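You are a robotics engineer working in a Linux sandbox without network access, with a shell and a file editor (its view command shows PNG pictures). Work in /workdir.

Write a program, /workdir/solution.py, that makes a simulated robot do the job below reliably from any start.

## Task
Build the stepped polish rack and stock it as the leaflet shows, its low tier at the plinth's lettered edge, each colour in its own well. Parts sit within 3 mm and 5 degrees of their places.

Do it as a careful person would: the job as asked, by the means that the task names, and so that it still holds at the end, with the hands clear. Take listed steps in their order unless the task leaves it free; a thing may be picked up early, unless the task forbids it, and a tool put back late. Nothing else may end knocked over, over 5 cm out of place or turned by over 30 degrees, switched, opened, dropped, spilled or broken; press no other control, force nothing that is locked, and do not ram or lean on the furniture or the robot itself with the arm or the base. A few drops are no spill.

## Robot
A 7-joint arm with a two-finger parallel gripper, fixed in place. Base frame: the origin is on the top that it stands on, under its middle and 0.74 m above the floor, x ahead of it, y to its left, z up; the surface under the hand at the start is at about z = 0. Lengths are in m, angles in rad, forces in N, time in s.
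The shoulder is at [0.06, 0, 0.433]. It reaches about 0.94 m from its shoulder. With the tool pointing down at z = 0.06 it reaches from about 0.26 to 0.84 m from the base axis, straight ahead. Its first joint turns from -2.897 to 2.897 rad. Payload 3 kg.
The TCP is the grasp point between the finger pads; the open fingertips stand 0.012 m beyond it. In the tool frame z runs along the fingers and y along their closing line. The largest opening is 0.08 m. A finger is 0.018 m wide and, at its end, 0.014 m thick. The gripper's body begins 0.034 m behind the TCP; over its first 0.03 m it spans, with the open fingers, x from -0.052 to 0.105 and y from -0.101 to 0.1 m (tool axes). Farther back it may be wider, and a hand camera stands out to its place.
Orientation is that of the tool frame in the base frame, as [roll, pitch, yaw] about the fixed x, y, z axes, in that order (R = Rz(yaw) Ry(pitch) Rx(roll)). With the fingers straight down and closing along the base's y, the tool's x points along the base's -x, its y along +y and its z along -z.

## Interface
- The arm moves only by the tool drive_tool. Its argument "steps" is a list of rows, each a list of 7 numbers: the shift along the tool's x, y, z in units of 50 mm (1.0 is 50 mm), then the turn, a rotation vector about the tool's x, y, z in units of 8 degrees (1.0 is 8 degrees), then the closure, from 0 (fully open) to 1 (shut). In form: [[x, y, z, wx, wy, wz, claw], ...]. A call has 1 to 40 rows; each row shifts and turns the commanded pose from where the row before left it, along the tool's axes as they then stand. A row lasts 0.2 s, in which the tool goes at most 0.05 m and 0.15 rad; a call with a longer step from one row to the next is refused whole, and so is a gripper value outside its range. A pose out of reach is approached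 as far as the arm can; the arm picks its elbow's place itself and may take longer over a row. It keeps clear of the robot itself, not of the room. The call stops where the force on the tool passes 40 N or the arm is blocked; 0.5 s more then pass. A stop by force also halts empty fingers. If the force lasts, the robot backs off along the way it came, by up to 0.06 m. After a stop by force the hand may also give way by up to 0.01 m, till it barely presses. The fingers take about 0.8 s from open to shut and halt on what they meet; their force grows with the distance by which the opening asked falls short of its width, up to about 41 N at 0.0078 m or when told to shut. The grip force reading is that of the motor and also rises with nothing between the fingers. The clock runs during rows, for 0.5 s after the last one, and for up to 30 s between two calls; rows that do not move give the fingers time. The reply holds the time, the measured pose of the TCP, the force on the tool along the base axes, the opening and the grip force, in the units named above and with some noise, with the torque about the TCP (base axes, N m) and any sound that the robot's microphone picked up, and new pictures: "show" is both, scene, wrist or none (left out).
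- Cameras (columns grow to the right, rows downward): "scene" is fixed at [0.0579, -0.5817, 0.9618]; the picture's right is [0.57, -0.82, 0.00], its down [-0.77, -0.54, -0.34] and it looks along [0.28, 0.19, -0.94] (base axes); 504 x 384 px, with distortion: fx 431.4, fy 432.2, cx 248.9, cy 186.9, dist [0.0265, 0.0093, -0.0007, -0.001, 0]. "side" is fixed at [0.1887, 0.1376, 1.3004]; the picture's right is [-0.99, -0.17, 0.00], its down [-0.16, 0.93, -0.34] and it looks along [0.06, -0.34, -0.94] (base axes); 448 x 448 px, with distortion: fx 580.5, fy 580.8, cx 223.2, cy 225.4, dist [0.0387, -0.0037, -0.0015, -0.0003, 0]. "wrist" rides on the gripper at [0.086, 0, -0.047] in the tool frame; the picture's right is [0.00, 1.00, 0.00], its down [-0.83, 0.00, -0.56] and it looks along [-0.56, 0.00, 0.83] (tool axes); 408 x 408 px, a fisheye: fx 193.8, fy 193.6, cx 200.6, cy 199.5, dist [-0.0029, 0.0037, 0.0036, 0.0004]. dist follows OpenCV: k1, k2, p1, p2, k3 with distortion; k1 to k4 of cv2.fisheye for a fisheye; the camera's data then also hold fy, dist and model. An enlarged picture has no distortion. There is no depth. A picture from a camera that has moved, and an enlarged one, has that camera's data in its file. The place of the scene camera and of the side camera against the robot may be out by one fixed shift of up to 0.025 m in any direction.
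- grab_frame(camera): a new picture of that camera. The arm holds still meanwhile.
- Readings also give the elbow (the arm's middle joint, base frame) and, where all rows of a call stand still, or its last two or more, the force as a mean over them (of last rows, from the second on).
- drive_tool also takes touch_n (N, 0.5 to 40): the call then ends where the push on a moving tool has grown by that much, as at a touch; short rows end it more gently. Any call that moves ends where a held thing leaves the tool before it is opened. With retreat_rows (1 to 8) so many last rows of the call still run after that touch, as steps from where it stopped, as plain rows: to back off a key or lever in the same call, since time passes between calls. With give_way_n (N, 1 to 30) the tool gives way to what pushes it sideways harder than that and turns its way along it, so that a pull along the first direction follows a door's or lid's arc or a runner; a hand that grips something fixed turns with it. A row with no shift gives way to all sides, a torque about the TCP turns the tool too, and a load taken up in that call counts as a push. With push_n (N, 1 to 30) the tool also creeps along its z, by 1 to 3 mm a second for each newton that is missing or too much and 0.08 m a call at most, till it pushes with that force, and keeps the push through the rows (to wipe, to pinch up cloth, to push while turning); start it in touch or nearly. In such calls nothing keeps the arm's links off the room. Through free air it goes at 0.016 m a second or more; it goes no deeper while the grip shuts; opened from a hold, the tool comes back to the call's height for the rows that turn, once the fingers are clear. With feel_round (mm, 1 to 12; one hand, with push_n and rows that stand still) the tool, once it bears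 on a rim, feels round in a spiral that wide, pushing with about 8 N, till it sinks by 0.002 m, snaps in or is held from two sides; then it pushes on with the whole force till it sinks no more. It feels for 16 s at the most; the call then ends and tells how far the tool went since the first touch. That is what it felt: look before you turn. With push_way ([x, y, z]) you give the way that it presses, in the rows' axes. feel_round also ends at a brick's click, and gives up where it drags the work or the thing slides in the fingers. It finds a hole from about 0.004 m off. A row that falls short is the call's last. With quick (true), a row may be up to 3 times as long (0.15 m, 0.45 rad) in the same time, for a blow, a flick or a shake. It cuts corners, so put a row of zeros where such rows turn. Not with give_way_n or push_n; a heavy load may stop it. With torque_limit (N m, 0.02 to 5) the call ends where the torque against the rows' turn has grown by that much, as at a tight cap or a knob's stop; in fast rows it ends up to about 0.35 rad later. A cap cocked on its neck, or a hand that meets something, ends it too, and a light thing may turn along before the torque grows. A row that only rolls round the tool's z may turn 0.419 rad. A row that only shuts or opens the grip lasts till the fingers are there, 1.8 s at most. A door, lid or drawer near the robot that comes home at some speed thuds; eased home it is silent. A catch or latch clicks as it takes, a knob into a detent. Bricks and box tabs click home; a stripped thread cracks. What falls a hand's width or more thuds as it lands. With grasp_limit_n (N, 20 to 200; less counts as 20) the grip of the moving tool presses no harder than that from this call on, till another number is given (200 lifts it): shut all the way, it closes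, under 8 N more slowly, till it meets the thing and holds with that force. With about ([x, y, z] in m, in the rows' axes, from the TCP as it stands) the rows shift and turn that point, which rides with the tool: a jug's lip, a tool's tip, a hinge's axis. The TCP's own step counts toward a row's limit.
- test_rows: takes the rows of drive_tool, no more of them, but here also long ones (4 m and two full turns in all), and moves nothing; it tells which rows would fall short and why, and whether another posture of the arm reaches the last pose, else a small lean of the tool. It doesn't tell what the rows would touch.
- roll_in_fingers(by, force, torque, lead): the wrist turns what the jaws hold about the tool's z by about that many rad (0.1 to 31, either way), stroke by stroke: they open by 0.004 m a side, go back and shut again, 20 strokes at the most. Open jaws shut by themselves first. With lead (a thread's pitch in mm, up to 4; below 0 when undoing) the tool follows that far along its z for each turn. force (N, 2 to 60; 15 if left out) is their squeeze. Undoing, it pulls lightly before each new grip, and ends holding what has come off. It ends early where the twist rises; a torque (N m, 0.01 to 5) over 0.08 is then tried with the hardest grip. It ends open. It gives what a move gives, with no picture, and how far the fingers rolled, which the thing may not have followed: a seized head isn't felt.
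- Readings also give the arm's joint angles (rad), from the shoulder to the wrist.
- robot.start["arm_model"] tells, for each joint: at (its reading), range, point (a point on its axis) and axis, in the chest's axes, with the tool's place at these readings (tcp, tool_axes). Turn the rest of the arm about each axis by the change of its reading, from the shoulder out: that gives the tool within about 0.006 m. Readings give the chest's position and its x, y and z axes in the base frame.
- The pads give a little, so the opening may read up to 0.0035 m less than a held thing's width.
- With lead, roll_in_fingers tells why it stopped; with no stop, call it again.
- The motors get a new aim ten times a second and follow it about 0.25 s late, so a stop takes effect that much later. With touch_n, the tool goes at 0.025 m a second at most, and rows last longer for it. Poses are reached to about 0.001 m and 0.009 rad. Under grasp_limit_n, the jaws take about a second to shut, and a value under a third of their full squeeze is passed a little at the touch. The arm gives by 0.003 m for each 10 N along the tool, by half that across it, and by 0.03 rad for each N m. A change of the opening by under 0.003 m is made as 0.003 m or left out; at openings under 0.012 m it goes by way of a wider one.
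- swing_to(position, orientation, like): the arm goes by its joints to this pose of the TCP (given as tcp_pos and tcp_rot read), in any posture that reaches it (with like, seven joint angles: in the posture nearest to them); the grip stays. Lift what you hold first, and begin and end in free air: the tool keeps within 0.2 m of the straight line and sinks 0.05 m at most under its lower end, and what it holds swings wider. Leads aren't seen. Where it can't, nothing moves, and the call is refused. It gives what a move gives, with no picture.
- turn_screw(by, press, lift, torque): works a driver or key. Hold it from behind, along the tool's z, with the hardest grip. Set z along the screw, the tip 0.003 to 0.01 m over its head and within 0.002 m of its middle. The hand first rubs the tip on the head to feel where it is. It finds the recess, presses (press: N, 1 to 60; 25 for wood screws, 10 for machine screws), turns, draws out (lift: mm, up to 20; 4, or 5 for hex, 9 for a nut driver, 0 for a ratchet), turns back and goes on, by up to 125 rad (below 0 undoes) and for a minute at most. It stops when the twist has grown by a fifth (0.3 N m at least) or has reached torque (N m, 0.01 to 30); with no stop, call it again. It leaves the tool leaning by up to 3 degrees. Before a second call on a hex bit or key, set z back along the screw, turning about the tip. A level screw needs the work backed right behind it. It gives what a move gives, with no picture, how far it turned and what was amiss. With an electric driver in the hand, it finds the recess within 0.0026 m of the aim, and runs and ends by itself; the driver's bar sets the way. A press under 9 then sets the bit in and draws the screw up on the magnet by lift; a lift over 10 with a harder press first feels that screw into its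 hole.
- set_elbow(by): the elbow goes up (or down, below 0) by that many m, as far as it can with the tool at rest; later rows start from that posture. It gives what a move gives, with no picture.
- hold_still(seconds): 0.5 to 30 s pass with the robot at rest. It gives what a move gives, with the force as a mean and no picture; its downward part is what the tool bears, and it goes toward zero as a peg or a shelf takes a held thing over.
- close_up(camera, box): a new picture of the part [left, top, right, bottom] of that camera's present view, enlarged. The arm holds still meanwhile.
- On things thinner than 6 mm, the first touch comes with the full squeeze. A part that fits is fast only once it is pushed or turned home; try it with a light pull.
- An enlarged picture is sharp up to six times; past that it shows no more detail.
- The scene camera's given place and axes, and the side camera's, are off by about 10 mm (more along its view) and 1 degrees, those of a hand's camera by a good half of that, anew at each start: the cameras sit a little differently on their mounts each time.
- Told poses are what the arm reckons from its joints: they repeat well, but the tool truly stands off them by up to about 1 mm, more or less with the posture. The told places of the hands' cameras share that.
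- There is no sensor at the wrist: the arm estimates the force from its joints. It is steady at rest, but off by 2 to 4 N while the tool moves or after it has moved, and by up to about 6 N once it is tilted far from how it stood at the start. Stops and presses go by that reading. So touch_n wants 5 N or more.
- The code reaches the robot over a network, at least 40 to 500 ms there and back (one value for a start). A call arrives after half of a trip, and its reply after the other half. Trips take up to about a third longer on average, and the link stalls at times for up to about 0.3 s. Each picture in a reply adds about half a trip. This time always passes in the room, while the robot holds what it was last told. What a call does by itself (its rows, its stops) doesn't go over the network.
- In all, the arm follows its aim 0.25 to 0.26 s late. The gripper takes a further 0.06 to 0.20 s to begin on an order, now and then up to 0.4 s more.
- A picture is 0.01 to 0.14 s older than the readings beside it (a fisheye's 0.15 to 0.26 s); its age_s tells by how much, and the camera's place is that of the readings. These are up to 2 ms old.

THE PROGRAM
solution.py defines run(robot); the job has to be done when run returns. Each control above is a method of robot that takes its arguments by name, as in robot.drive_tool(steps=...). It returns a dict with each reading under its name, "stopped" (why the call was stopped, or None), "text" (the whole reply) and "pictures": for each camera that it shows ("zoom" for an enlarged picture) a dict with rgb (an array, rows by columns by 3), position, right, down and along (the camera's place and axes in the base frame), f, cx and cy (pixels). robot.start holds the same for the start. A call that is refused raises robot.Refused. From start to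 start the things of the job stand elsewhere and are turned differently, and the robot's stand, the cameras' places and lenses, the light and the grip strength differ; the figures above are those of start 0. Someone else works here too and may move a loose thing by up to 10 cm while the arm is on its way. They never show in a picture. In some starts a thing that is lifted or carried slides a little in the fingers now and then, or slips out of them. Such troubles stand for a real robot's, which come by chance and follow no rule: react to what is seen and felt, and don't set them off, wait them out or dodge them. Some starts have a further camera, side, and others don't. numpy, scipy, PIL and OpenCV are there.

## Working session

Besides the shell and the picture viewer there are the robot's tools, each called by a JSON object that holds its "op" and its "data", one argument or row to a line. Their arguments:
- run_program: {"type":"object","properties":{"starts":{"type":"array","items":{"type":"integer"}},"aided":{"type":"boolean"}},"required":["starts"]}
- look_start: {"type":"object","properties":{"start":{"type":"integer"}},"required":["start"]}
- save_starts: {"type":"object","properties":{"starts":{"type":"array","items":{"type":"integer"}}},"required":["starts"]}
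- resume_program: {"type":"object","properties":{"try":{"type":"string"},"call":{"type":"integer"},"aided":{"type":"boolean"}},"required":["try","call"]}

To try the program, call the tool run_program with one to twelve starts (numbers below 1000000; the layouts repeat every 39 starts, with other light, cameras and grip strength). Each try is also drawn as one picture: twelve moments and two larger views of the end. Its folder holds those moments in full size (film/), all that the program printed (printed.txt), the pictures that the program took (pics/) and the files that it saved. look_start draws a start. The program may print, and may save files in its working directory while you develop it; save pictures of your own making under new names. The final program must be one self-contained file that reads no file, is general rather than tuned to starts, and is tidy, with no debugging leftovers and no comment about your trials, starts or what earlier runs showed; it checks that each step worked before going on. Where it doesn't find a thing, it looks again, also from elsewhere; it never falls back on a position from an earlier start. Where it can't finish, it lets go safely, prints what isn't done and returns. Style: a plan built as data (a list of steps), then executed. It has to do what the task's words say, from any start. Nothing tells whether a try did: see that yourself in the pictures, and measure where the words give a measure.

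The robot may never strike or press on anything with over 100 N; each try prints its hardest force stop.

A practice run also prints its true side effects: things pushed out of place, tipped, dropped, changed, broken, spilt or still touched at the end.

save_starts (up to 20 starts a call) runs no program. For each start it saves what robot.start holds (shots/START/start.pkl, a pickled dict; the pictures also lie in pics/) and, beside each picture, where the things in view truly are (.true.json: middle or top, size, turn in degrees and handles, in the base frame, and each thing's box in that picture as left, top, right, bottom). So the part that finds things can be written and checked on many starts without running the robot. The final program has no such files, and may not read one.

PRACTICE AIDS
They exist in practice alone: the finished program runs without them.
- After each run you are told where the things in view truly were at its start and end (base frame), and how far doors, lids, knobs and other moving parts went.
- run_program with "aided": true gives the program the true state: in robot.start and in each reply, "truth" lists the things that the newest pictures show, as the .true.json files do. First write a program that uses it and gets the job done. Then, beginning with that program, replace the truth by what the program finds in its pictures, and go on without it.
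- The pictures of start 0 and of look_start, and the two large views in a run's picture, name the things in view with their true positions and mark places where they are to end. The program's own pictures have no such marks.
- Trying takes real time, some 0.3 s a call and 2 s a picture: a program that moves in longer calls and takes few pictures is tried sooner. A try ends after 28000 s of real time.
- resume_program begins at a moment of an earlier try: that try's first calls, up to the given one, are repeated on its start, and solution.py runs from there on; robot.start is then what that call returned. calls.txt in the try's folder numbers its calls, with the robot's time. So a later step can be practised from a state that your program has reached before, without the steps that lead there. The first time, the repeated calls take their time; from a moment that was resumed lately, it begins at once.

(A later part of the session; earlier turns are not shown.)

```bash
cd /workdir; cat src/g_* src/h_*
```

```text
# ---------------------------------------------------------------- ways to hold the parts

@dataclass(eq=False)
class Grasp:
    """The tool's pose in a part's axes, the width it holds, the opening it comes with, what speaks against it, whether
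    it is too rough to fit the part with, how far short it may be taken, and the pose that it settles into once the
    part is lifted, if that is another."""
    pose: np.ndarray
    width: float
    opening: float
    cost: float
    rough: bool = False
    spare: float = 4.5 * MM
    settles: np.ndarray = None

    @property
    def settled(self):
        return self if self.settles is None else replace(self, pose=self.settles, settles=None)


@dataclass(eq=False)
class Pinch:
    """Points by which a part can be pinched however it lies: the direction across the part there (along it if it is
    round), its width, and how far past such a point the fingertips should reach and have to."""
    points: list
    axis: np.ndarray
    width: float
    bites: tuple
    round: bool = False


@dataclass(eq=False)
class Kind:
    """How one kind of part is handled: its usual grasps, its pinches, the turns that leave it alike, the ways to set it
    down in groups that are each a move further from being fitted, how deep it goes in, where it waits over its seat,
    its points that are worth a close look, how far (degrees) it tends to turn between the pads, and the leans at which
    it can stay in its seat."""
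    shape: Shape
    grasps: list
    pinches: list
    twins: list
    stances: list
    depth: float
    hover: tuple
    marks: list
    play: tuple
    wobble: tuple = (0,)


def spins(count, *rests):
    return [turn(EZ * 2 * math.pi * k / count) @ rest for k in range(count) for rest in rests or [np.eye(4)]]


def leaning(place, azimuth, pitch=0, roll=0):
    return aim(place, azimuth * DEG, pitch * DEG, roll * DEG)


def downhill(tool):
    """The steepest way down in the plane of the pads."""
    return unit(tool[2, 1] * tool[:3, 1] - EZ)


def backed_off(tool, distance=0.032):
    """The tool drawn back as steeply as its pads allow, or along its fingers if these lean far."""
    onward = downhill(tool) if tool[:3, 2] @ downhill(tool) > math.cos(41 * DEG) else tool[:3, 2]
    return shift(*-distance * onward) @ tool


def biting(point, closing, pitch, bite):
    """The tool that closes along a direction and comes down on a point, with its lowest fingertips that far past it."""
    up = unit(EZ - closing[2] * closing)
    tool = np.eye(4)
    tool[:3, :3] = np.c_[np.cross(up, closing), closing, -up] @ turn(EY * pitch * DEG)[:3, :3]
    tip = 0.012 * tool[:3, 2]
    return shift(*point - tip + (tip @ up - (carry(tool, fingertips(0)) @ up).min() - bite) * up) @ tool


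def improvised(kind, pose):
    """Grasps made up for a part as it lies."""
    own, floor = Solids([(pose, kind.shape.solids)]), kind.shape.underside(pose) - 0.3 * MM
    for pinch in kind.pinches:
        axis, opening, (ample, least) = pose[:3, :3] @ pinch.axis, min(pinch.width + 0.011, WIDEST), np.array(pinch.bites) * MM
        bare = hand(opening)
        closings = [turn(axis * roll * DEG)[:3, :3] @ unit(np.cross(EZ, axis)) for roll in (0, 12, -12, 24, -24)] if pinch.round else [axis]
        closings = [sign * c for c in closings for sign in (1, -1) if abs(axis[2] if pinch.round else c[2]) < 0.7]
        for point, closing, pitch in itertools.product(carry(pose, pinch.points), closings, (0, 14, -14, 29, -28, -33, 37, 45)):
            lowest = carry(biting(point, closing, pitch, 0), fingertips(opening))[:, 2].min()
            deepest = min(ample, (lowest - floor) / math.sqrt(1 - closing[2] ** 2))
            for bite in np.arange(deepest, least, -max(1.5 * MM, (ample - least) / 3)):
                tool = biting(point, closing, pitch, bite)
                lever = np.linalg.norm((point - carry(pose, kind.shape.middle))[:2])
                cost = 9 + (pitch / 30) ** 2 + 8 * closing[2] ** 2 + 20 * lever + 4 * ((ample - bite) / (ample - least)) ** 2
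                if all(own.gap_to(bare, backed_off(tool, distance)) > 0.5 * MM for distance in (0, 0.008)):
                    yield Grasp(inverse(pose) @ tool, pinch.width, opening, cost, kind is not SIDES, bite - least)


def side_grasps():
    return [Grasp(leaning((0, 0.034, 0.088), azimuth, pitch), 2 * SIDE_HALF, 0.024, cost + (pitch / 25) ** 2)
            for azimuth, cost in ((-90, 0), (90, 1.5)) for pitch in (0, 10, -10, 20, -20, 30, -30)]


def tier_grasps():
    across = [Grasp(biting(x * MM * EX, closing, pitch, -MM), 2 * TIER_Y, 0.053, (x / 30) ** 2 + (pitch / 15) ** 2)
              for x in (0, 20, -20, 40, -40) for closing in (-EY, EY) for pitch in (0, 12, -12, 25)]
    by_wells = [Grasp(leaning((0, WELL_Y, TIER_TOP - (8.5 - abs(pitch) / 8) * MM), azimuth, pitch) @ shift(z=-0.012),
                      0.067, 0.076, 4 + (pitch / 30) ** 2, abs(pitch) > 10)
                for azimuth in (-90, 90) for pitch in (0, 8, -8, -15, -20, -25, -30)]
    return across + by_wells


def rail_grasps():
    """A rail that is taken aslant turns nearly into line with the pads. The foot of its near leg shows well only if
    the camera looks at it from the side."""
    def pose(x, pitch, roll, reach):
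        return leaning((x * MM, 0, BAR_HEIGHT), 0, pitch, roll) @ shift(z=-reach * MM)

    def cost(x, pitch, roll, reach):
        eye = carry(pose(x, pitch, 0, reach), MOUNT[:3, 3])
        steepness = max(0, 1 - math.atan2(eye[0] - LEG_X, eye[2]) / (24 * DEG))
        return (x / 30) ** 2 + min(6, 8 * steepness ** 2) + (pitch / 8) ** 2 + (roll / 5) ** 2 + ((reach + 3) / 4.5) ** 2

    return [Grasp(pose(x, pitch, roll, reach), 2 * BAR_RADIUS, 0.014, cost(x, pitch, roll, reach), spare=min(4.5, 9.5 - reach) * MM,
                  settles=pose(x, pitch, 1.5 * np.sign(roll), reach))
            for x in range(-30, 46, 15) for pitch in (0, 12, -12) for roll in (0, 5, -5, 10, -10) for reach in (-3, 0, 7.5)]


def bottle_grasps():
    return [Grasp(leaning((0, 0, 0.057), 0, pitch), 2 * CAP_RADIUS, 0.025, (pitch / 30) ** 2, pitch < -12) for pitch in (0, 15, -10, 30, -25)]


SIDES = Kind(
    SIDE, side_grasps(),
    [Pinch([(0, y * MM, z * MM) for y, z in ((45, 90), (0, 55), (-55, 20), (10, 14), (60, 40))], EX, 2 * SIDE_HALF, (14, 0)),
     Pinch([(0, STEP_RUN, 0.085)], EY, STEP_RUN, (4.7, 0)),
     Pinch([(0, y, STEP_TOPS[1] / 2) for y in (0.014, -0.014)], EZ, STEP_TOPS[1], (4.7, 0)),
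     Pinch([(0, -0.036, STEP_TOPS[0] / 2)], EZ, STEP_TOPS[0], (4.7, 0))],
    spins(1), [spins(4), spins(12, *SIDE.falls)], SLOT_DEPTH, (0.03, 0, 0.025), [pin_foot(0), pin_foot(1)], (0.03, 2.5, 0.1))
TIERS = Kind(
    TIER, tier_grasps(),
    [Pinch([(x * MM, 0, TIER_TOP / 2) for x in (0, 35, -35, 60, -60, 85, -85)], EY, 2 * TIER_Y, (6.5, -3)),
     Pinch([(x * MM, y * MM, TIER_TOP / 2) for x in (23, -23, 80, -80) for y in (10, -10)], EZ, TIER_TOP, (12, -2))],
    spins(1), [spins(2), spins(4, turn(EY * math.pi / 2), turn(-EY * math.pi / 2)), spins(2, *TIER.falls)],
    PIN_HEIGHT, (0, -0.01, 0.04), [(x, 0, TIER_TOP) for x in (-0.075, 0.075)], (0.5, 2.5, 0.5))
RAILS = Kind(
    RAIL, rail_grasps(),
    [Pinch([(x * MM, 0, BAR_HEIGHT) for x in (0, 25, -25, 45, -45)], EX, 2 * BAR_RADIUS, (9, 1.2), True),
     Pinch([(x, 0, z) for x in (-LEG_X, LEG_X) for z in (0.017, 0.019, 0.021)], EX, 2 * BAR_RADIUS, (7, 1.2))],
    spins(2), [RAIL.settings[:8] + RAIL.settings[-7:]], LEG_DEPTH, (0, 0.01, 0.022), [(x, 0, 0.028) for x in (-LEG_X, LEG_X)], (2.5, 0.7, 0.3), (0, -5, 5))
BOTTLES = Kind(
    BOTTLE, bottle_grasps(),
    [Pinch([(0, 0, 0.05)], EZ, 2 * CAP_RADIUS, (12, 3), True), Pinch([(0, 0, 0.02)], EZ, 2 * BOTTLE_RADIUS, (10, 3), True)],
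    spins(24), [spins(1), spins(12, BOTTLE.rests[1])], WELL_DEPTH, (0, 0, 0.025), [(0, 0, 0.03)], (0.3, 0.6, 0.3))


# ---------------------------------------------------------------- the plan

@dataclass(eq=False)
class Step:
    """A part to be fitted. Each mate names a host, a point of the host, and the point of the part that goes there."""
    name: str
    kind: Kind
    mates: list
    colour: str = ""

    @property
    def sort(self):
        return self.kind.shape, self.colour

    @property
    def hosts(self):
        return list(dict.fromkeys(host for host, _, _ in self.mates))

    @property
    def needs(self):
        """The steps that must be done first; among the bottles the order is free."""
        return [step.name for step in PLAN[:PLAN.index(self)] if step.kind is not BOTTLES]


TIER_NAMES = ["low tier", "middle tier", "top tier"]
SIDE_PLACES = {"left side": -SIDE_X, "right side": SIDE_X}
COLOURS = [["red", "orange", "yellow"], ["green", "teal", "blue"], ["purple", "pink", "black"]]

PLAN = (
    [Step(name, SIDES, [("plinth", (x, y, PLINTH_TOP - SLOT_DEPTH), (0, y, 0)) for y in (-0.06, 0.06)])
     for name, x in SIDE_PLACES.items()]
    + [Step(tier, TIERS, [(side, pin_foot(k), (x, 0, 0)) for side, x in SIDE_PLACES.items()])
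       for k, tier in enumerate(TIER_NAMES)]
    + [Step(f"rail of the {tier}", RAILS, [(tier, (x, LEG_Y, TIER_TOP - LEG_DEPTH), (x, 0, 0)) for x in (-LEG_X, LEG_X)])
       for tier in TIER_NAMES]
    + [Step(f"{colour} bottle", BOTTLES, [(tier, (x, WELL_Y, TIER_TOP - WELL_DEPTH), (0, 0, 0))], colour)
       for tier, row in zip(TIER_NAMES, COLOURS) for x, colour in zip((-WELL_X, 0, WELL_X), row)]
)

HOMES = {"plinth": np.zeros(3)}
for planned in PLAN:
    HOMES[planned.name] = np.mean([HOMES[host] + point - np.array(own) for host, point, own in planned.mates], 0)


# ---------------------------------------------------------------- what is known of the work place

# For each shape: how many there are, the least score in a sweep and the least support of a fit.
STOCK = {PLINTH: (1, 0.4, 0.7), LEAFLET: (1, 0.3, 0.7), TIER: (3, 0.55, 0.62), SIDE: (2, 0.65, 0.5), RAIL: (3, 0.85, 0.33),
         BOTTLE: (1, 0.5, 0.45)}
UNSEEN = Body(Shape("unseen", [slab(1, 1, (0, 0.15))]), np.eye(4))
SORTS = [(shape, "") for shape in STOCK if shape is not BOTTLE] + [(BOTTLE, colour) for row in COLOURS for colour in row]


class Bench:
    """The things that have been seen: loose ones, the one in hand, and by name those that make up the rack."""

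    def __init__(self):
        self.loose, self.held, self.built = [], None, {}
        self.fixtures, self.vacated, self.balks, self.phantoms, self.ghosts = [], [], [], [], []
        self.last_seen = {}
        self.rack_lost, self.shaken, self.leeway = False, False, 0.04
        self.white = np.full(3, 170.0)
        self.ground = [np.array([0.39, 0.0, 0.0])]

    @property
    def bodies(self):
        return self.loose + list(self.built.values())

    def all_of(self, shape, colour=""):
        return [b for b in self.bodies + [self.held] if b and b.shape is shape and b.colour == colour]

    def missing(self):
        return [sort for sort in SORTS if len(self.all_of(*sort)) < STOCK[sort[0]][0]]

    def room(self, *without):
        self.ghosts = [b for b in self.ghosts if (b.shape, b.colour) in self.missing()]
        return Room([b for b in self.bodies + self.fixtures + self.ghosts if b not in without], self.ground, self.balks)

    def lose(self, body, lingers=True):
        """Forgets where a thing is. Till it is found again the arm keeps off its last place, if it may linger there."""
        self.last_seen[body.shape, body.colour] = body.place
        self.ghosts = [b for b in self.ghosts if (b.shape, b.colour) in self.missing()] + [replace(body)] * lingers
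        self.loose = [b for b in self.loose if b is not body]
        self.built = {name: b for name, b in self.built.items() if b is not body}

    def doubt(self, body):
        """Forgets a thing that may have been an illusion; the same is not believed a third time."""
        self.phantoms.append(body)
        self.lose(body)

    def pick_up(self, part):
        self.loose.remove(part)
        self.held = part
        self.fixtures += part.holders
        if part.pose[2, 2] > 0.99 and not part.astray:
            self.vacated.append(Body(part.shape, part.pose))

    # ---- the rack

    def seat(self, step):
        """Where a step's part belongs, going by its hosts."""
        targets = np.array([carry(self.built[host].pose, point) for host, point, _ in step.mates])
        own = np.array([point for _, _, point in step.mates])
        yaw = yaw_of(self.built[step.hosts[0]].pose)
        if len(own) > 1:
            yaw = math.atan2(*(targets[1] - targets[0])[1::-1]) - math.atan2(*(own[1] - own[0])[1::-1])
        return level(*targets.mean(0), yaw) @ shift(*-own.mean(0))

    def seated(self, step, views):
        """The step's part if the views show it in its seat, where it may lean within its play; or None."""
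        seat, kind = self.seat(step), step.kind
        mouth = shift(z=kind.depth / 2)
        scene = [b for b in self.bodies if b is not self.built.get(step.name)]
        tried = [Body(kind.shape, seat @ mouth @ turn(EX * lean * DEG) @ inverse(mouth), step.colour) for lean in kind.wobble]
        for body in tried:
            fit([Freedom([body], body.pose @ mouth, spread((1, 0.8, 0.7), (2.5, 1.5, 1)))], views, scene, (3, 2, 1.5, 1, 0.7))
        part = max(tried, key=lambda body: body.support)
        off = np.linalg.norm(offset(seat @ mouth, part.pose @ mouth)[:3] * (1, 1, 0.6))
        say("   seated?", step.name, offset(seat, part.pose) * 1000, "%.2f %.0f" % (part.support, part.evidence))
        there = part.support > (0.55 if kind is RAILS else 0.38 if step.colour else 0.45) and off < 2.5 * MM and part.lean < (4 + max(kind.wobble)) * DEG
        return part if there and (not step.colour or colour_share(part, views, scene, self.white) > 0.1) else None

    def half_seated(self, step, views):
        """Bodies that the views may show caught on their way into the seat, by one end or by both."""
        seat, kind = self.seat(step), step.kind
        slopes = circle(kind.depth / 2 / kind.shape.corners[:, :2].max(), 0, 4)
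        catches = [shift(z=kind.depth)] + [shift(z=kind.depth / 2) @ turn(slope) for slope in slopes]
        bodies = [Body(kind.shape, seat @ catch, step.colour, astray=True) for catch in catches]
        views = [view.unexplained(self.bodies) for view in views]
        for body in bodies:
            fit([upright(body, 3, 4)], views, self.bodies, (5, 4, 2.5, 1.5, 1))
        return bodies

    def place_rack(self, pose):
        for name, body in self.built.items():
            body.pose = level(*pose[:2, 3], 0, yaw_of(pose)) @ shift(*HOMES[name])

    def fit_rack(self, views, leeway, reaches):
        """Fits the rack as one piece; tells what share of its edges then show, or one half if too few should."""
        plinth, rack = self.built["plinth"], [b for b in self.built.values() if b.shape in (PLINTH, SIDE, TIER)]
        self.place_rack(plinth.pose)
        freedom = Freedom(rack, plinth.pose, spread((leeway, leeway, 0.6), (0.03, 0.03, leeway / 3)))
        fit([freedom], views, self.bodies, reaches)
        for name, body in self.built.items():
            body.pose = plinth.pose @ shift(*HOMES[name])
        return (10 + sum(b.support * b.evidence for b in rack)) / (20 + sum(b.evidence for b in rack))

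    def measure_rack(self, views, hosts=(), part=None):
        """Finds the rack near its known place, past a part in front of it, and the hosts within their play;
        notes if it is not there."""
        views = [view.screened(part.pose, part.shape) if part else view for view in views]
        before = self.built["plinth"].pose
        share = self.fit_rack(views, 1, (2.5, 1.5, 1))
        if share < 0.65:
            near = self.built["plinth"].pose
            wider = self.fit_rack(views, 5, (8, 6, 4, 2.5, 1.5, 1))
            if wider > max(share + 0.1, 0.55):
                share = wider
            else:
                self.place_rack(near)
        say("   rack share %.2f of %.0f" % (share, sum(b.evidence for b in self.built.values() if b.shape in (PLINTH, SIDE, TIER))))
        self.rack_lost = share < 0.45
        if self.rack_lost:
            self.place_rack(before)
        elif hosts:
            fit([upright(self.built[name], (0.5, 0.5, 0.2), (0.1, 0.1, 0.3)) for name in hosts], views, self.bodies, (1.5, 1, 0.7, 0.7))

    def find_rack(self, views):
        """Looks for the rack, as far as it is built, all round its last place."""
        self.measure_rack(views)
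        if self.rack_lost:
            before = self.built["plinth"].pose
            whole = Shape("rack", [solid + HOMES[name] for name, b in self.built.items() for solid in b.shape.screens])
            for name, body in self.built.items():
                whole.include(body.shape, HOMES[name])
            for pose, _ in Chart(wide(views), before[:3, 3], 0.2, self.white).sweep(whole, np.eye(4), "", 4):
                self.place_rack(min((pose @ end for end in spins(2)), key=lambda pose: gap(before, pose)[1]))
                self.measure_rack(views)
                if not self.rack_lost:
                    self.ground += list(carry(self.built["plinth"].pose, PLINTH.corners))
                    return
            self.place_rack(before)

    # ---- loose things

    def settle(self, shape, colour, pose, views):
        """The body that fits the views best near a pose, on the top or on a tray."""
        scene = [b for b in self.bodies if np.linalg.norm(b.place - pose[:3, 3]) < 0.3]
        ends = spins(2) if shape is TIER else [shift(x) for x in (0, -0.006, 0.006)] if shape is RAIL else spins(1)
        floors = [TRAY_FLOOR] if shape is RAIL and pose[2, 2] > 0.9 else [0, TRAY_FLOOR]
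        tried = [Body(shape, shape.lowered(pose, floor) @ end, colour) for floor in floors for end in ends]
        for body in tried:
            fit([upright(body, (4, 4, 0.3), (0.05, 0.05, 3))], views, scene + body.holders, (5, 4, 2.5, 1.5, 1))
        return max(tried, key=lambda body: body.support)

    def refitted(self, part, shape, views, reaches):
        """A copy of a loose part, fitted afresh to the views."""
        scene = [b for b in self.bodies if b is not part] + part.holders
        floors = [0, TRAY_FLOOR] if part.shape is BOTTLE and not part.views else [part.shape.underside(part.pose)]
        tilt = 2 if part.astray and part.shape is RAIL else 0.1
        leeway = (4, 3) if part.views else ((4, 4, 0.5), (tilt, tilt, 3))
        strays = (0, -0.006, 0.006, -0.012, 0.012) if shape is RAIL.close else (0,)
        tried = [Body(shape, shape.lowered(part.pose, floor) @ shift(stray), part.colour) for floor in floors for stray in strays]
        for body in tried:
            fit([upright(body, *leeway)], views + list(part.views), scene, reaches)
            body.pose = shape.lowered(body.pose, max(0, shape.underside(body.pose)))
            judge(body, views, scene + [body])
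        return max(tried, key=lambda body: body.support - 10 * np.linalg.norm((body.place - part.place)[:2]))

    def confirm(self, part, views):
        """Fits a part to near views; tells whether it is there, and forgets it if not."""
        body = self.refitted(part, part.shape.close if part.lean < 0.5 else part.shape, views, (6, 4, 2.5, 1.5, 1, 0.7))
        others = [b for b in self.bodies if b is not part]
        there = body.support > 0.4 and (not part.colour or colour_share(body, views, others, self.white) > 0.1)
        say("   confirm", (body.place - part.place) * 1000, "%.2f" % body.support, part.colour and "%.2f" % colour_share(body, views, others, self.white))
        if there:
            part.pose = body.pose
        else:
            self.doubt(part)
        return there

    def review(self, views, but=None):
        """Checks the loose things near the camera and forgets those that the views show to be gone."""
        for part in [b for b in self.loose if b.shape is not LEAFLET and b is not but]:
            if min(np.linalg.norm((part.place - view.pose[:3, 3])[:2]) for view in views) < 0.2:
                body = self.refitted(part, part.shape, views, (4, 2.5, 1.5))
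                say("   review", part.shape.name, part.colour, (body.place - part.place) * 1000, "%.2f %.0f" % (body.support, body.evidence))
                if body.support < 0.25 and body.evidence > 0.3 * len(part.shape.samples):
                    self.lose(part)

    def admit(self, body, views, least_support):
        """Takes a body for a missing thing, if it is a good likeness and nothing else is known to be there."""
        disproved = sum(b.shape is body.shape and np.linalg.norm(b.place - body.place) < 0.008 for b in self.phantoms) > 1
        averted = body.shape is LEAFLET and unit(body.pose[:2, 1]) @ body.pose[:2, 3] < 0.3
        if (body.support > least_support and (body.shape, body.colour) in self.missing() and not disproved and not averted
                and not overlap(body, self.bodies) and (not body.colour or colour_share(body, views, self.bodies, self.white) > 0.15)):
            self.loose.append(body)

    def discover(self, views, centre, reach, sorts=SORTS, sure=0.0):
        """Adds the missing things that the views show resting in their usual way within reach of a centre."""
        sorts = [sort for sort in self.missing() if sort in sorts]
        chart = Chart(wide(views), centre, reach, self.white, 0.27 if (LEAFLET, "") in sorts else 0.14)
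        for shape, colour in sorts:
            count, least_score, least_support = STOCK[shape]
            found = [(score, self.settle(shape, colour, pose, views)) for rest in shape.rests
                     for pose, score in chart.sweep(shape, rest, colour, count + 1) if score > 0.75 * least_score]
            for score, body in sorted(found, key=lambda pair: -pair[0] - pair[1].support):
                self.admit(body, views, max(least_support + max(0, least_score - score), sure))

    def rummage(self, views, centre, reach, sort):
        """Bodies of a sort that the views may show within reach of a centre, however they lie or lean; the likeliest first."""
        (shape, colour), clue = sort, sort[0].clue
        scene = [b for b in self.bodies if np.linalg.norm((b.place - centre)[:2]) < reach + 0.15]
        solids = Solids([(b.pose, b.shape.screens) for b in scene])
        top = max([0.06] + [carry(b.pose, b.shape.corners)[:, 2].max() + 0.02 for b in scene if b.shape in (TIER, SIDE)])
        views = [view.unexplained(scene) for view in views]
        chart = Chart(wide(views), centre, reach, self.white, 0.11, scene)
        guesses = [guess for lean in clue.leans for floor in np.arange(-0.004, top, 0.012 if clue is shape else 0.008)
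                   for guess in chart.sweep(clue, clue.lowered(lean @ shift(*-clue.middle), floor), colour, 2)]

        def plausible(body, leeway):
            depth = min(shape.underside(body.pose), solids.gap_to(Solids([(np.eye(4), shape.screens)]), body.pose))
            return -leeway < depth < 0.016 + leeway and not overlap(body, scene)

        bodies, begun = [], []
        for pose, score in sorted(guesses, key=lambda guess: -guess[1]):
            ends = carry(pose, clue.corners)
            if len(bodies) > 160 or any(np.linalg.norm(ends - other, axis=1).max() < 0.012 for other in begun):
                continue
            begun.append(ends)
            for body in (Body(shape, pose @ setting, colour, astray=True) for setting in shape.settings):
                if plausible(body, 0.012):
                    fit([upright(body, 5, 8)], views, scene, (6, 5, 4, 2.5, 1.5, 1))
                    bodies.append(body)
                    body.rank, body.score = len(begun), score  # DEV
        return sorted((body for body in bodies if plausible(body, 0.005)), key=lambda body: -body.merit)

    def add_landmarks(self, view):
        """Adds the plinth and the tiers that one view shows, however far off the camera's told pose is."""
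        chart = Chart([view], view.pose[:3, 3], 0.42, self.white)
        for shape, floor in ((PLINTH, 0), (TIER, TRAY_FLOOR)):
            count, least_score, least_support = STOCK[shape]
            for pose, score in chart.sweep(shape, np.eye(4), "", count):
                body = Body(shape, shift(z=floor) @ pose)
                if score > least_score and (shape, "") in self.missing() and not overlap(body, self.bodies):
                    trial = Body(shape, body.pose)
                    fit([upright(trial, (10, 10, 12), (1, 1, 3))], [view], (), (6, 4, 2.5, 1.5, 1))
                    if trial.support > least_support:
                        self.loose.append(body)

    def calibrate(self, views, mount, reaches):
        """Finds how the camera sits on the hand from the plinth and the tiers, and what white looks like."""
        marks = [b for b in self.bodies if b.shape in (PLINTH, TIER)]
        for body in marks:
            body.pose = level(*body.pose[:2, 3], 0 if body.shape is PLINTH else TRAY_FLOOR, yaw_of(body.pose))
        fit([upright(b, (20, 20, 0.3 if b.shape is PLINTH else 2), (0.05, 0.05, 5)) for b in marks], views, self.bodies, reaches, mount)
        spots = [carry(b.pose, (x, y, TIER_TOP)) for b in self.all_of(TIER) for x in (-0.07, -0.0235, 0.0235, 0.07) for y in (-0.006, 0.006)]
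        if spots:
            shown = [view.colours(view.pixels(np.array(spots)))[view.sees(np.array(spots), self.bodies)] for view in views]
            self.white = np.median(np.vstack(shown + [self.white]), 0)
```

```bash
cd /workdir; cat src/i_* src/j_*
```

```text
# ---------------------------------------------------------------- choosing grasps, routes and viewpoints

SLACK = 4.5 * MM
FOLDED = 2.96


@dataclass(eq=False)
class Stage:
    """Poses that a part may be brought to, the tool's ways there with their costs, and how high the hand may stay."""
    poses: list
    ways: list
    slack: float


@dataclass(eq=False)
class Leg:
    """One end of a transfer: the part's pose there, the tool's way out as shifts, and the joints at its end."""
    pose: np.ndarray
    way: list
    cost: float
    joints: np.ndarray = None


@dataclass(eq=False)
class Transfer:
    part: Body
    grasp: Grasp
    take: Leg
    put: Leg

    @property
    def cost(self):
        return self.grasp.cost + self.take.cost + self.put.cost


def along(way, pose):
    return [shift(*step) @ pose for step in way]


def alike(kind, poses):
    return [pose @ twin for pose in poses for twin in kind.twins]


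def at_rest(kind, pose):
    """How a part comes to rest that is set down at a pose: a rail swings round its bar till it hangs."""
    return level(*carry(pose, BAR_HEIGHT * EZ) - BAR_HEIGHT * EZ, yaw_of(pose)) if kind is RAILS else pose


def legs(kind, grasp, poses, ways, room, slack=0.0, touch=0.0):
    """The legs that the hand has room for if it may stay high by slack, and the part seem to graze things by touch;
    the cheapest first."""
    bare, laden = hand(grasp.opening), hand(grasp.width, (inverse(grasp.pose), kind.shape.solids))
    found = []
    for pose in poses:
        tool = pose @ grasp.pose
        if tool[2, 2] > -0.45 or carry(tool, fingertips(grasp.opening))[:, 2].min() < kind.shape.underside(pose) - 0.5 * MM:
            continue
        at_part = crowding(min(room.hand_gap(bare, shift(z=slack) @ tool), room.hand_gap(bare, backed_off(tool))), 0.012)
        for extra, way in ways if at_part < math.inf else []:
            route = along(way, tool)
            passed = between(route[1], route[-1], 0.02)
            cost = extra + max(at_part, crowding(min(room.hand_gap(laden, p) for p in passed) + MM + touch, 0.008))
            found.append(Leg(pose, way, float(cost)))
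            if cost <= extra + at_part:
                break
    return sorted((leg for leg in found if leg.cost < math.inf), key=lambda leg: leg.cost)


def best_leg(options, grasp, room, near, limit=math.inf):
    """The leg that is cheapest, and under a limit, once the arm's posture counts too; or None."""
    best = None
    for leg in options:
        if leg.cost >= limit:
            break
        cost, joints = room.posture(along(leg.way, leg.pose @ grasp.pose), near)
        if leg.cost + cost < limit:
            best, limit = Leg(leg.pose, leg.way, leg.cost + cost, joints), leg.cost + cost - 0.1
    return best


def ways_out(kind, place):
    """Straight up, up a little and then away from the robot or towards it, or aslant; each with its cost."""
    up, outward = (kind.depth + 0.008) * EZ, unit((place - SHOULDER) * (1, 1, 0))
    return ([(cost, [0 * up, up, up + rise * EZ + out * outward]) for cost, rise, out in
             ((0, 0.04, 0), (0.5, 0.04, 0.04), (1, 0.03, 0.08), (1, 0.04, -0.05))]
            + [(12, [0 * up, aside, 2 * aside + 0.04 * EZ]) for aside in circle(0.02, 0.008, 8)])


def ways_in(step, seat):
    """From the seat up to where the part waits: inward of its mates, so that the camera sees them."""
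    kind = step.kind
    inward = -np.sign(np.mean([point[0] for _, point, _ in step.mates]))
    hover = seat[:3, :3] @ (np.array(kind.hover) * (inward, 1, 1)) + kind.depth * EZ
    return [(0, [0 * EZ, hover[2] * EZ, hover]), (1, [0 * EZ, hover[2] * EZ]), (2, [0 * EZ, (kind.depth + 0.012) * EZ])]


def best_transfer(kind, rooms, stage, joints, rough):
    """The cheapest way to bring one of the parts, each given with the room round it, to a stage; or None."""
    targets = alike(kind, stage.poses)
    choices = [(grasp, part, kind.twins) for grasp in kind.grasps for part in rooms]
    choices += [(grasp, part, spins(1)) for part in rooms if part.astray or part.lean > 0.1 for grasp in improvised(kind, part.pose)]
    best, limit = None, math.inf
    for grasp, part, twins in sorted(choices, key=lambda choice: choice[0].cost):
        if grasp.cost < limit and (rough or not grasp.rough):
            room = rooms[part]
            takes = legs(kind, grasp, [part.pose @ twin for twin in twins], ways_out(kind, part.place), room, touch=3 * MM * part.astray)
            puts = legs(kind, grasp.settled, targets, stage.ways, room, stage.slack) if takes else []
            take = best_leg(takes, grasp, room, joints, limit - grasp.cost - puts[0].cost) if puts else None
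            put = best_leg(puts, grasp.settled, room, take.joints, limit - grasp.cost - take.cost) if take else None
            if put:
                best = Transfer(part, grasp, take, put)
                limit = best.cost - 0.1
    return best


def next_transfer(kind, rooms, stages, joints):
    """The transfer that brings a part to the earliest of the stages from which it can be brought on to the first; or None."""
    for k, stage in enumerate(stages):
        while transfer := best_transfer(kind, rooms, stage, joints, rough=k > 0):
            moved = Body(kind.shape, at_rest(kind, transfer.put.pose), astray=True)
            if k == 0 or next_transfer(kind, {moved: rooms[transfer.part]}, stages[:k], transfer.put.joints):
                return transfer
            stage = replace(stage, poses=[p for p in stage.poses if not np.allclose(at_rest(kind, p)[:3, 2:], moved.pose[:3, 2:])])
    return None


def rises(room, solids, pose, joints):
    """The pose and ever higher ones to which the tool can go straight up; each with the joints there."""
    found = [(pose, joints)]
    near = min(room.gap_along(joints[None], solids), 0.01)
    for height in (0.025, 0.05, 0.08, 0.12, 0.17, 0.23):
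        passed = follow(found[-1][1], between(found[-1][0], shift(z=height) @ pose, 0.02))
        if passed is None or passed[-1, 3] > max(FOLDED, joints[3]) or room.gap_along(passed, solids) < near - MM:
            break
        found.append((shift(z=height) @ pose, passed[-1]))
    return found


def swept(first, last):
    return np.linspace(first, last, 2 + int(np.abs(last - first).max() / 0.04))


def roominess(room, solids, pose):
    return min(room.hand_gap(solids, pose), solids.underside(pose) - 2 * TRAY_FLOOR)


def passable(room, solids, passed, margins):
    """Whether the hand keeps these margins in the postures passed, and the arm half as much."""
    return ((room.arm_gaps(passed) > margins / 2).all()
            and all(roominess(room, solids, pose) > margin for pose, margin in zip(forward(passed)[0], margins)))


def detour(room, solids, first, last, ample):
    """Postures that lead from first to last round all obstacles, found by growing a random tree from each; or None."""
    ends = np.array([first, last])
    spare = np.array([min(roominess(room, solids, forward(end)[0][0]), 2 * room.arm_gaps(end)[0]) - MM for end in ends])

    def free(one, other):
        passed = swept(one, other)
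        margins = (spare + 0.02 * np.abs(passed[:, None] - ends).max(2)).min(1)
        return passable(room, solids, passed, np.minimum(margins, ample))

    def nearest(tree, joints):
        return min(tree, key=lambda path: np.abs(path[-1] - joints) @ (2, 2, 1, 2, 1, 1, 0.5))

    random, trees = np.random.default_rng(0), [[[first]], [[last]]]
    for count in range(600):
        wish = first + (last - first) * random.uniform(0, 1, 7) + random.normal(0, 0.3, 7) - (0, 0.3, 0, 0.15, 0, 0, 0)
        path = nearest(trees[count % 2], wish)
        step = path[-1] + (wish - path[-1]) * min(1, random.uniform(0.1, 0.7) / np.abs(wish - path[-1]).max())
        step = np.clip(step, JOINT_RANGE[:, 0] + 0.05, JOINT_RANGE[:, 1] - 0.05)
        if free(path[-1], step):
            trees[count % 2].append(path + [step])
            other = nearest(trees[1 - count % 2], step)
            if free(step, other[-1]):
                stops = (path + [step] + other[::-1])[::-1 if count % 2 else 1]
                kept = [0]
                while kept[-1] < len(stops) - 1:
                    kept.append(next(k for k in range(len(stops) - 1, kept[-1], -1) if free(stops[kept[-1]], stops[k])))
                return [stops[k] for k in kept[1:]]
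    return None


def passage(room, solids, start, start_joints, end, end_joints):
    """The lowest roomy passage between two poses: the pose to climb to, the postures to swing to, and the pose
    at the last of these."""
    climbs, descents = rises(room, solids, start, start_joints), rises(room, solids, end, end_joints)
    pairs = sorted(itertools.product(range(len(climbs)), range(len(descents))), key=lambda pair: pair[0] ** 2 + pair[1] ** 2)
    for ample in (0.026, 0.014, 0.005):
        for (here, first), (there, last) in ((climbs[i], descents[j]) for i, j in pairs):
            passed = swept(first, last)
            if passable(room, solids, passed, np.full(len(passed), ample)):
                return here, [last], there
        (here, first), (there, last) = climbs[:3][-1], descents[:3][-1]
        stops = detour(room, solids, first, last, ample)
        if stops:
            return here, stops, there
    raise Hindrance("there is no clear way for the arm")


def viewpoint(room, solids, target, eyes, screens, near):
    """The best tool pose and joints from which the camera, at one of the eyes (cost, place), sees the target; or None."""
    options = []
    for (extra, eye), azimuth, pitch in itertools.product(eyes, range(0, 360, 20), (0, 20, -20)):
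        tool = leaning((0, 0, 0), azimuth, pitch)
        tool[:3, 3] = eye - carry(tool, MOUNT[:3, 3])
        sight = unit(carry(inverse(tool @ MOUNT), target))
        if sight[2] > 0.75 and sight[1] < 0.2 and all(
                clear_share(carry(inverse(b.pose), [target]), carry(inverse(b.pose), eye), b.shape.screens, MM) == 1 for b in screens):
            options.append((extra + 4 * (1 - sight[2]) + (pitch / 40) ** 2 + crowding(room.hand_gap(solids, tool) - 0.01), tool))
    best, least = None, math.inf
    for cost, tool in sorted(options, key=lambda option: option[0]):
        if cost >= least:
            break
        strained, joints = room.posture([tool], near)
        if cost + strained < least:
            best, least = (tool, joints), cost + strained
    return best


# ---------------------------------------------------------------- getting about and looking round

def lettering(plinth, sign, view):
    """How much more upright strokes show in the middle of one of the plinth's long faces than beside it."""
    xs, zs = np.arange(-0.04, 0.04, 0.2 * MM), np.arange(0.005, 0.0145, 0.5 * MM)
    points = carry(plinth.pose, np.stack(np.meshgrid(xs, [sign * PLINTH_Y], zs), -1)[0])
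    face = np.log(view.colours(view.pixels(points)).mean(2) + 8)
    strokes = (ndimage.gaussian_filter(face, (1.5, 2)) - ndimage.gaussian_filter(face, (10, 2))) ** 2
    seen = view.sees(points.reshape(-1, 3)).reshape(face.shape).all(1)
    middle, beside = seen & (np.abs(xs) < 0.012), seen & (np.abs(xs) > 0.022)
    return math.sqrt(strokes[middle].mean() / strokes[beside].mean()) if min(middle.sum(), beside.sum()) > 40 else None


class Scout:
    """Takes the hand and its camera about the work place, and keeps the bench's picture of it true."""

    def __init__(self, robot):
        self.arm, self.bench = Arm(robot), Bench()
        self.bench.ground.append(self.arm.pose[:3, 3])
        self.grasp = None
        self.bearings = itertools.cycle(np.array([90, 90, 55, 125]) * DEG)

    def solids(self):
        loads = [(inverse(self.grasp.pose), self.bench.held.shape.solids)] if self.bench.held else []
        return hand(self.arm.opening, *loads)

    def look(self, points=(), field=0.07):
        """Pictures of the surroundings, in which a held part counts as a screen."""
        held = self.bench.held
        return [view.screened(view.tool @ inverse(self.grasp.pose), held.shape) if held else view for view in self.arm.look(points, field)]

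    def travel(self, pose, joints):
        arm = self.arm
        try:
            here, stops, there = passage(self.bench.room(), self.solids(), arm.goal, arm.joints, pose, joints)
            arm.move(here)
            for stop in stops[:-1]:
                arm.swing(stop)
            arm.swing(stops[-1], there)
            arm.move(pose, stride=0.015)
        except Hindrance:
            self.bench.balks.append(pose)
            raise

    def overlook(self, place):
        """Takes the camera high over a place and looks down."""
        azimuth, radius = math.atan2(*(place - SHOULDER)[1::-1]), np.linalg.norm((place - SHOULDER)[:2])
        spot = SHOULDER * (1, 1, 0) + np.clip(radius, 0.33, 0.6) * heading(azimuth) + 0.32 * EZ
        pose = aim(spot, azimuth + math.pi, 20 * DEG)
        joints = self.bench.room().posture([pose], self.arm.joints)[1]
        if joints is None:
            return []
        self.travel(pose, joints)
        return self.look()

    def peer(self, target, eyes, points=(), field=0.07, screens=()):
        """Looks at a target from the best of the eyes (cost, place) that the camera can get to."""
        for _ in range(3):
            spot = viewpoint(self.bench.room(), self.solids(), target, eyes, screens, self.arm.joints)
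            if spot is None:
                break
            try:
                self.travel(*spot)
                return self.look(points, field)
            except Hindrance as hindrance:
                print(f"another viewpoint is needed: {hindrance}")
        return []

    def circle_round(self, place, height, count, points=(), field=0.07):
        """Looks at a place from that many sides, other ones each time, from about that height or more."""
        views = []
        for azimuth in np.arange(count) * 2 * math.pi / count + math.atan2(*(place - SHOULDER)[1::-1]) + next(self.bearings):
            eyes = [(12 * up + abs(swerve) + 20 * (0.08 - out), place * (1, 1, 0) + out * heading(azimuth + swerve) + (height + up) * EZ)
                    for up in (0, 0.05, 0.11) for swerve in (0, 0.6, -0.6) for out in (0.08, 0.04)]
            views += self.peer(place, eyes, points, field)
        return views

    # ---- the first look round

    def survey(self):
        bench, views, visited = self.bench, [], []
        place, bench.fixtures = bench.ground[0], [UNSEEN]
        while place is not None:
            visited.append(place)
            for view in self.overlook(place):
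                views.append(view)
                bench.loose = [b for b in bench.loose if b.shape in (PLINTH, TIER)]
                bench.add_landmarks(view)
                bench.calibrate(views, self.arm.mount, (12, 12, 8, 6, 4, 3, 2, 1.5, 1))
                bench.discover(views, np.mean(visited, 0), 0.62)
                bench.ground += [b.place for b in bench.bodies if b.shape in (PLINTH, TIER)]
            place = self.next_outlook(visited)
        if not bench.all_of(PLINTH):
            raise Absence("the plinth is not to be seen")
        bench.fixtures = []
        return views

    def next_outlook(self, visited):
        def remoteness(place):
            return min(np.linalg.norm((place - other)[:2]) for other in visited)

        places = [b.place for b in self.bench.bodies if b.shape is not LEAFLET]
        for group in ([PLINTH], [TIER, SIDE], [RAIL, BOTTLE]):
            known = [b.place for b in self.bench.bodies if b.shape in group]
            if known and remoteness(np.median(known, 0)) > 0.12 and len(visited) < 6:
                self.bench.ground.append(np.median(known, 0))
                return np.median(known, 0)
        if self.bench.missing():
            fan = [SHOULDER * (1, 1, 0) + radius * heading(azimuth * DEG) for radius in (0.33, 0.5) for azimuth in range(-105, 106, 15)]
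            fan = [p for p in fan if remoteness(p) > 0.15 and min(np.linalg.norm((p - q)[:2]) for q in places + visited[:1]) < 0.2]
            return min(fan, key=remoteness, default=None) if len(visited) < 9 else None
        return None

    def find_front(self, views):
        """Turns the plinth's axes so that its lettered face is the front."""
        bench = self.bench
        plinth = bench.all_of(PLINTH)[0]
        marks = {}
        for sign in (-1, 1):
            face = carry(plinth.pose, (0, sign * PLINTH_Y, PLINTH_TOP / 2))
            eyes = [(cost + abs(x) * 5, carry(plinth.pose, (x, sign * (PLINTH_Y + out), up))) for x in (0, -0.06, 0.06)
                    for cost, out, up in ((0, 0.09, 0.17), (0.3, 0.11, 0.22), (0.6, 0.06, 0.16), (1.2, 0.06, 0.21), (2, 0.04, 0.16))]
            near = self.peer(face, eyes, [face], 0.09, [b for b in bench.bodies if b is not plinth])
            if near:
                views += near
                bench.calibrate(views, self.arm.mount, (6, 4, 3, 2, 1.5, 1, 0.7))
                marks[sign] = lettering(plinth, sign, views[-1])
        say("lettering", marks, plinth.support, "missing", [(s.name, c) for s, c in bench.missing()])
        votes = sum(sign * math.log(mark / 1.8) for sign, mark in marks.items() if mark)
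        if abs(votes) < 0.2 or plinth.support < 0.5:
            bench.loose = []
            raise Trouble("the plinth's lettering cannot be made out")
        if votes > 0:
            plinth.pose = plinth.pose @ turn(EZ * math.pi)
        bench.loose = [b for b in bench.loose if b.shape in (PLINTH, TIER)]
        bench.discover(views, plinth.place, 0.62)
        bench.loose.remove(plinth)
        bench.built["plinth"] = plinth
        bench.ground += [point for b in bench.bodies if b.shape is not LEAFLET for point in carry(b.pose, b.shape.corners)]

    # ---- finding things again

    def search_rack(self):
        bench = self.bench
        views = self.circle_round(bench.built["plinth"].place, 0.38, 3)
        bench.find_rack(views)
        if bench.rack_lost:
            raise Absence("the rack is not to be seen")
        bench.review(views)

    def search(self, step):
        """Looks for a step's part round its last place, however it may lie there, and then everywhere."""
        bench, sort = self.bench, step.sort
        fellows = [b for b in bench.loose + bench.vacated if b.shape is sort[0]] or [bench.built["plinth"]]
        place = bench.last_seen.get(sort, np.mean([b.place for b in fellows], 0)) * (1, 1, 0.5)
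        top = max([0.12] + [carry(b.pose, b.shape.corners)[:, 2].max() for b in bench.built.values()])
        views = self.circle_round(place, top + 0.14, 3)
        if np.linalg.norm((place - bench.built["plinth"].place)[:2]) < 0.2:
            bench.find_rack(views)
            if self.note_seated(step, views):
                return
        bench.review(views)
        bench.discover(views, place, 0.3, sure=0.6)
        if sort in bench.missing():
            guesses = bench.half_seated(step, views) + bench.rummage(views, place, 0.13, sort)
            self.examine(sorted(guesses, key=lambda body: -body.merit), views)
        if sort in bench.missing():
            known = np.array([b.place for b in bench.bodies + bench.vacated if b.shape is not LEAFLET])
            for spot in (known[known[:, 1].argmin()], bench.built["plinth"].place, known[known[:, 1].argmax()]):
                views += self.overlook(spot)
            bench.review(views)
            bench.discover(views, place, 0.62)
        if sort in bench.missing():
            self.examine(bench.rummage(views, place, 0.3, sort), views)
        if sort in bench.missing():
            raise Absence("the part is not to be seen")

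    def examine(self, guesses, views):
        """Takes a closer look at the likeliest guesses, and admits the first that stands it."""
        bench = self.bench
        for _ in range(2):
            say("   guesses", [(np.round(b.place * 1000), round(b.support, 2), round(b.evidence)) for b in guesses[:6]])
            if not guesses or guesses[0].support < 0.35:
                return
            place, shape = guesses[0].place, guesses[0].shape
            alike = [b for b in guesses if np.linalg.norm(b.place - place) < 0.04]
            guesses = [b for b in guesses if b not in alike]
            bench.fixtures.append(alike[0])
            try:
                near = self.circle_round(place, place[2] + 0.16, 2, [place], 2.2 * np.abs(shape.corners - shape.middle).max())
            finally:
                bench.fixtures.remove(alike[0])
            near, far = ([view.unexplained(bench.bodies) for view in group] for group in (near, views))
            for body in alike[:8]:
                fit([upright(body, 4, 8)], far + near, bench.bodies, (4, 2.5, 1.5, 1, 0.7))
                judge(body, near, bench.bodies + [body])
                body.views = tuple(near)
            best = max(alike[:8], key=lambda body: body.merit)
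            say("   examined", best.place * 1000, best.pose[2, :3], "%.2f %.0f" % (best.support, best.evidence))
            bench.admit(best, views + near, 0.45)
            if best in bench.loose:
                return

    def inspect(self):
        """Looks the rack over from its front, and strikes off those of its uppermost parts that are not in their seats."""
        bench, views = self.bench, []
        rack = bench.built["plinth"].pose
        for x in (-0.05, 0.05):
            eyes = [(cost, carry(rack, (x, y, z))) for cost, y, z in ((0, -0.13, 0.27), (0.5, -0.09, 0.29), (1.5, -0.03, 0.31), (3, 0.05, 0.33))]
            views += self.peer(carry(rack, (0, 0, 0.1)), eyes, [carry(rack, (x, 0, 0.11))], 0.15)
        bench.find_rack(views)
        done = [step for step in PLAN if step.name in bench.built]
        for step in done:
            if not any(step.name in other.hosts for other in done) and not self.note_seated(step, views):
                place = bench.built[step.name].place
                if not self.note_seated(step, self.circle_round(place, place[2] + 0.19, 2, [place], 0.16)):
                    bench.lose(bench.built[step.name])
        bench.shaken = False

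    def note_seated(self, step, views):
        """Counts a step as done if the views show its part in its seat; gives the part as they show it."""
        part = None if self.bench.rack_lost else self.bench.seated(step, views)
        if part:
            self.bench.built[step.name] = Body(part.shape, self.bench.seat(step), part.colour)
        return part
```

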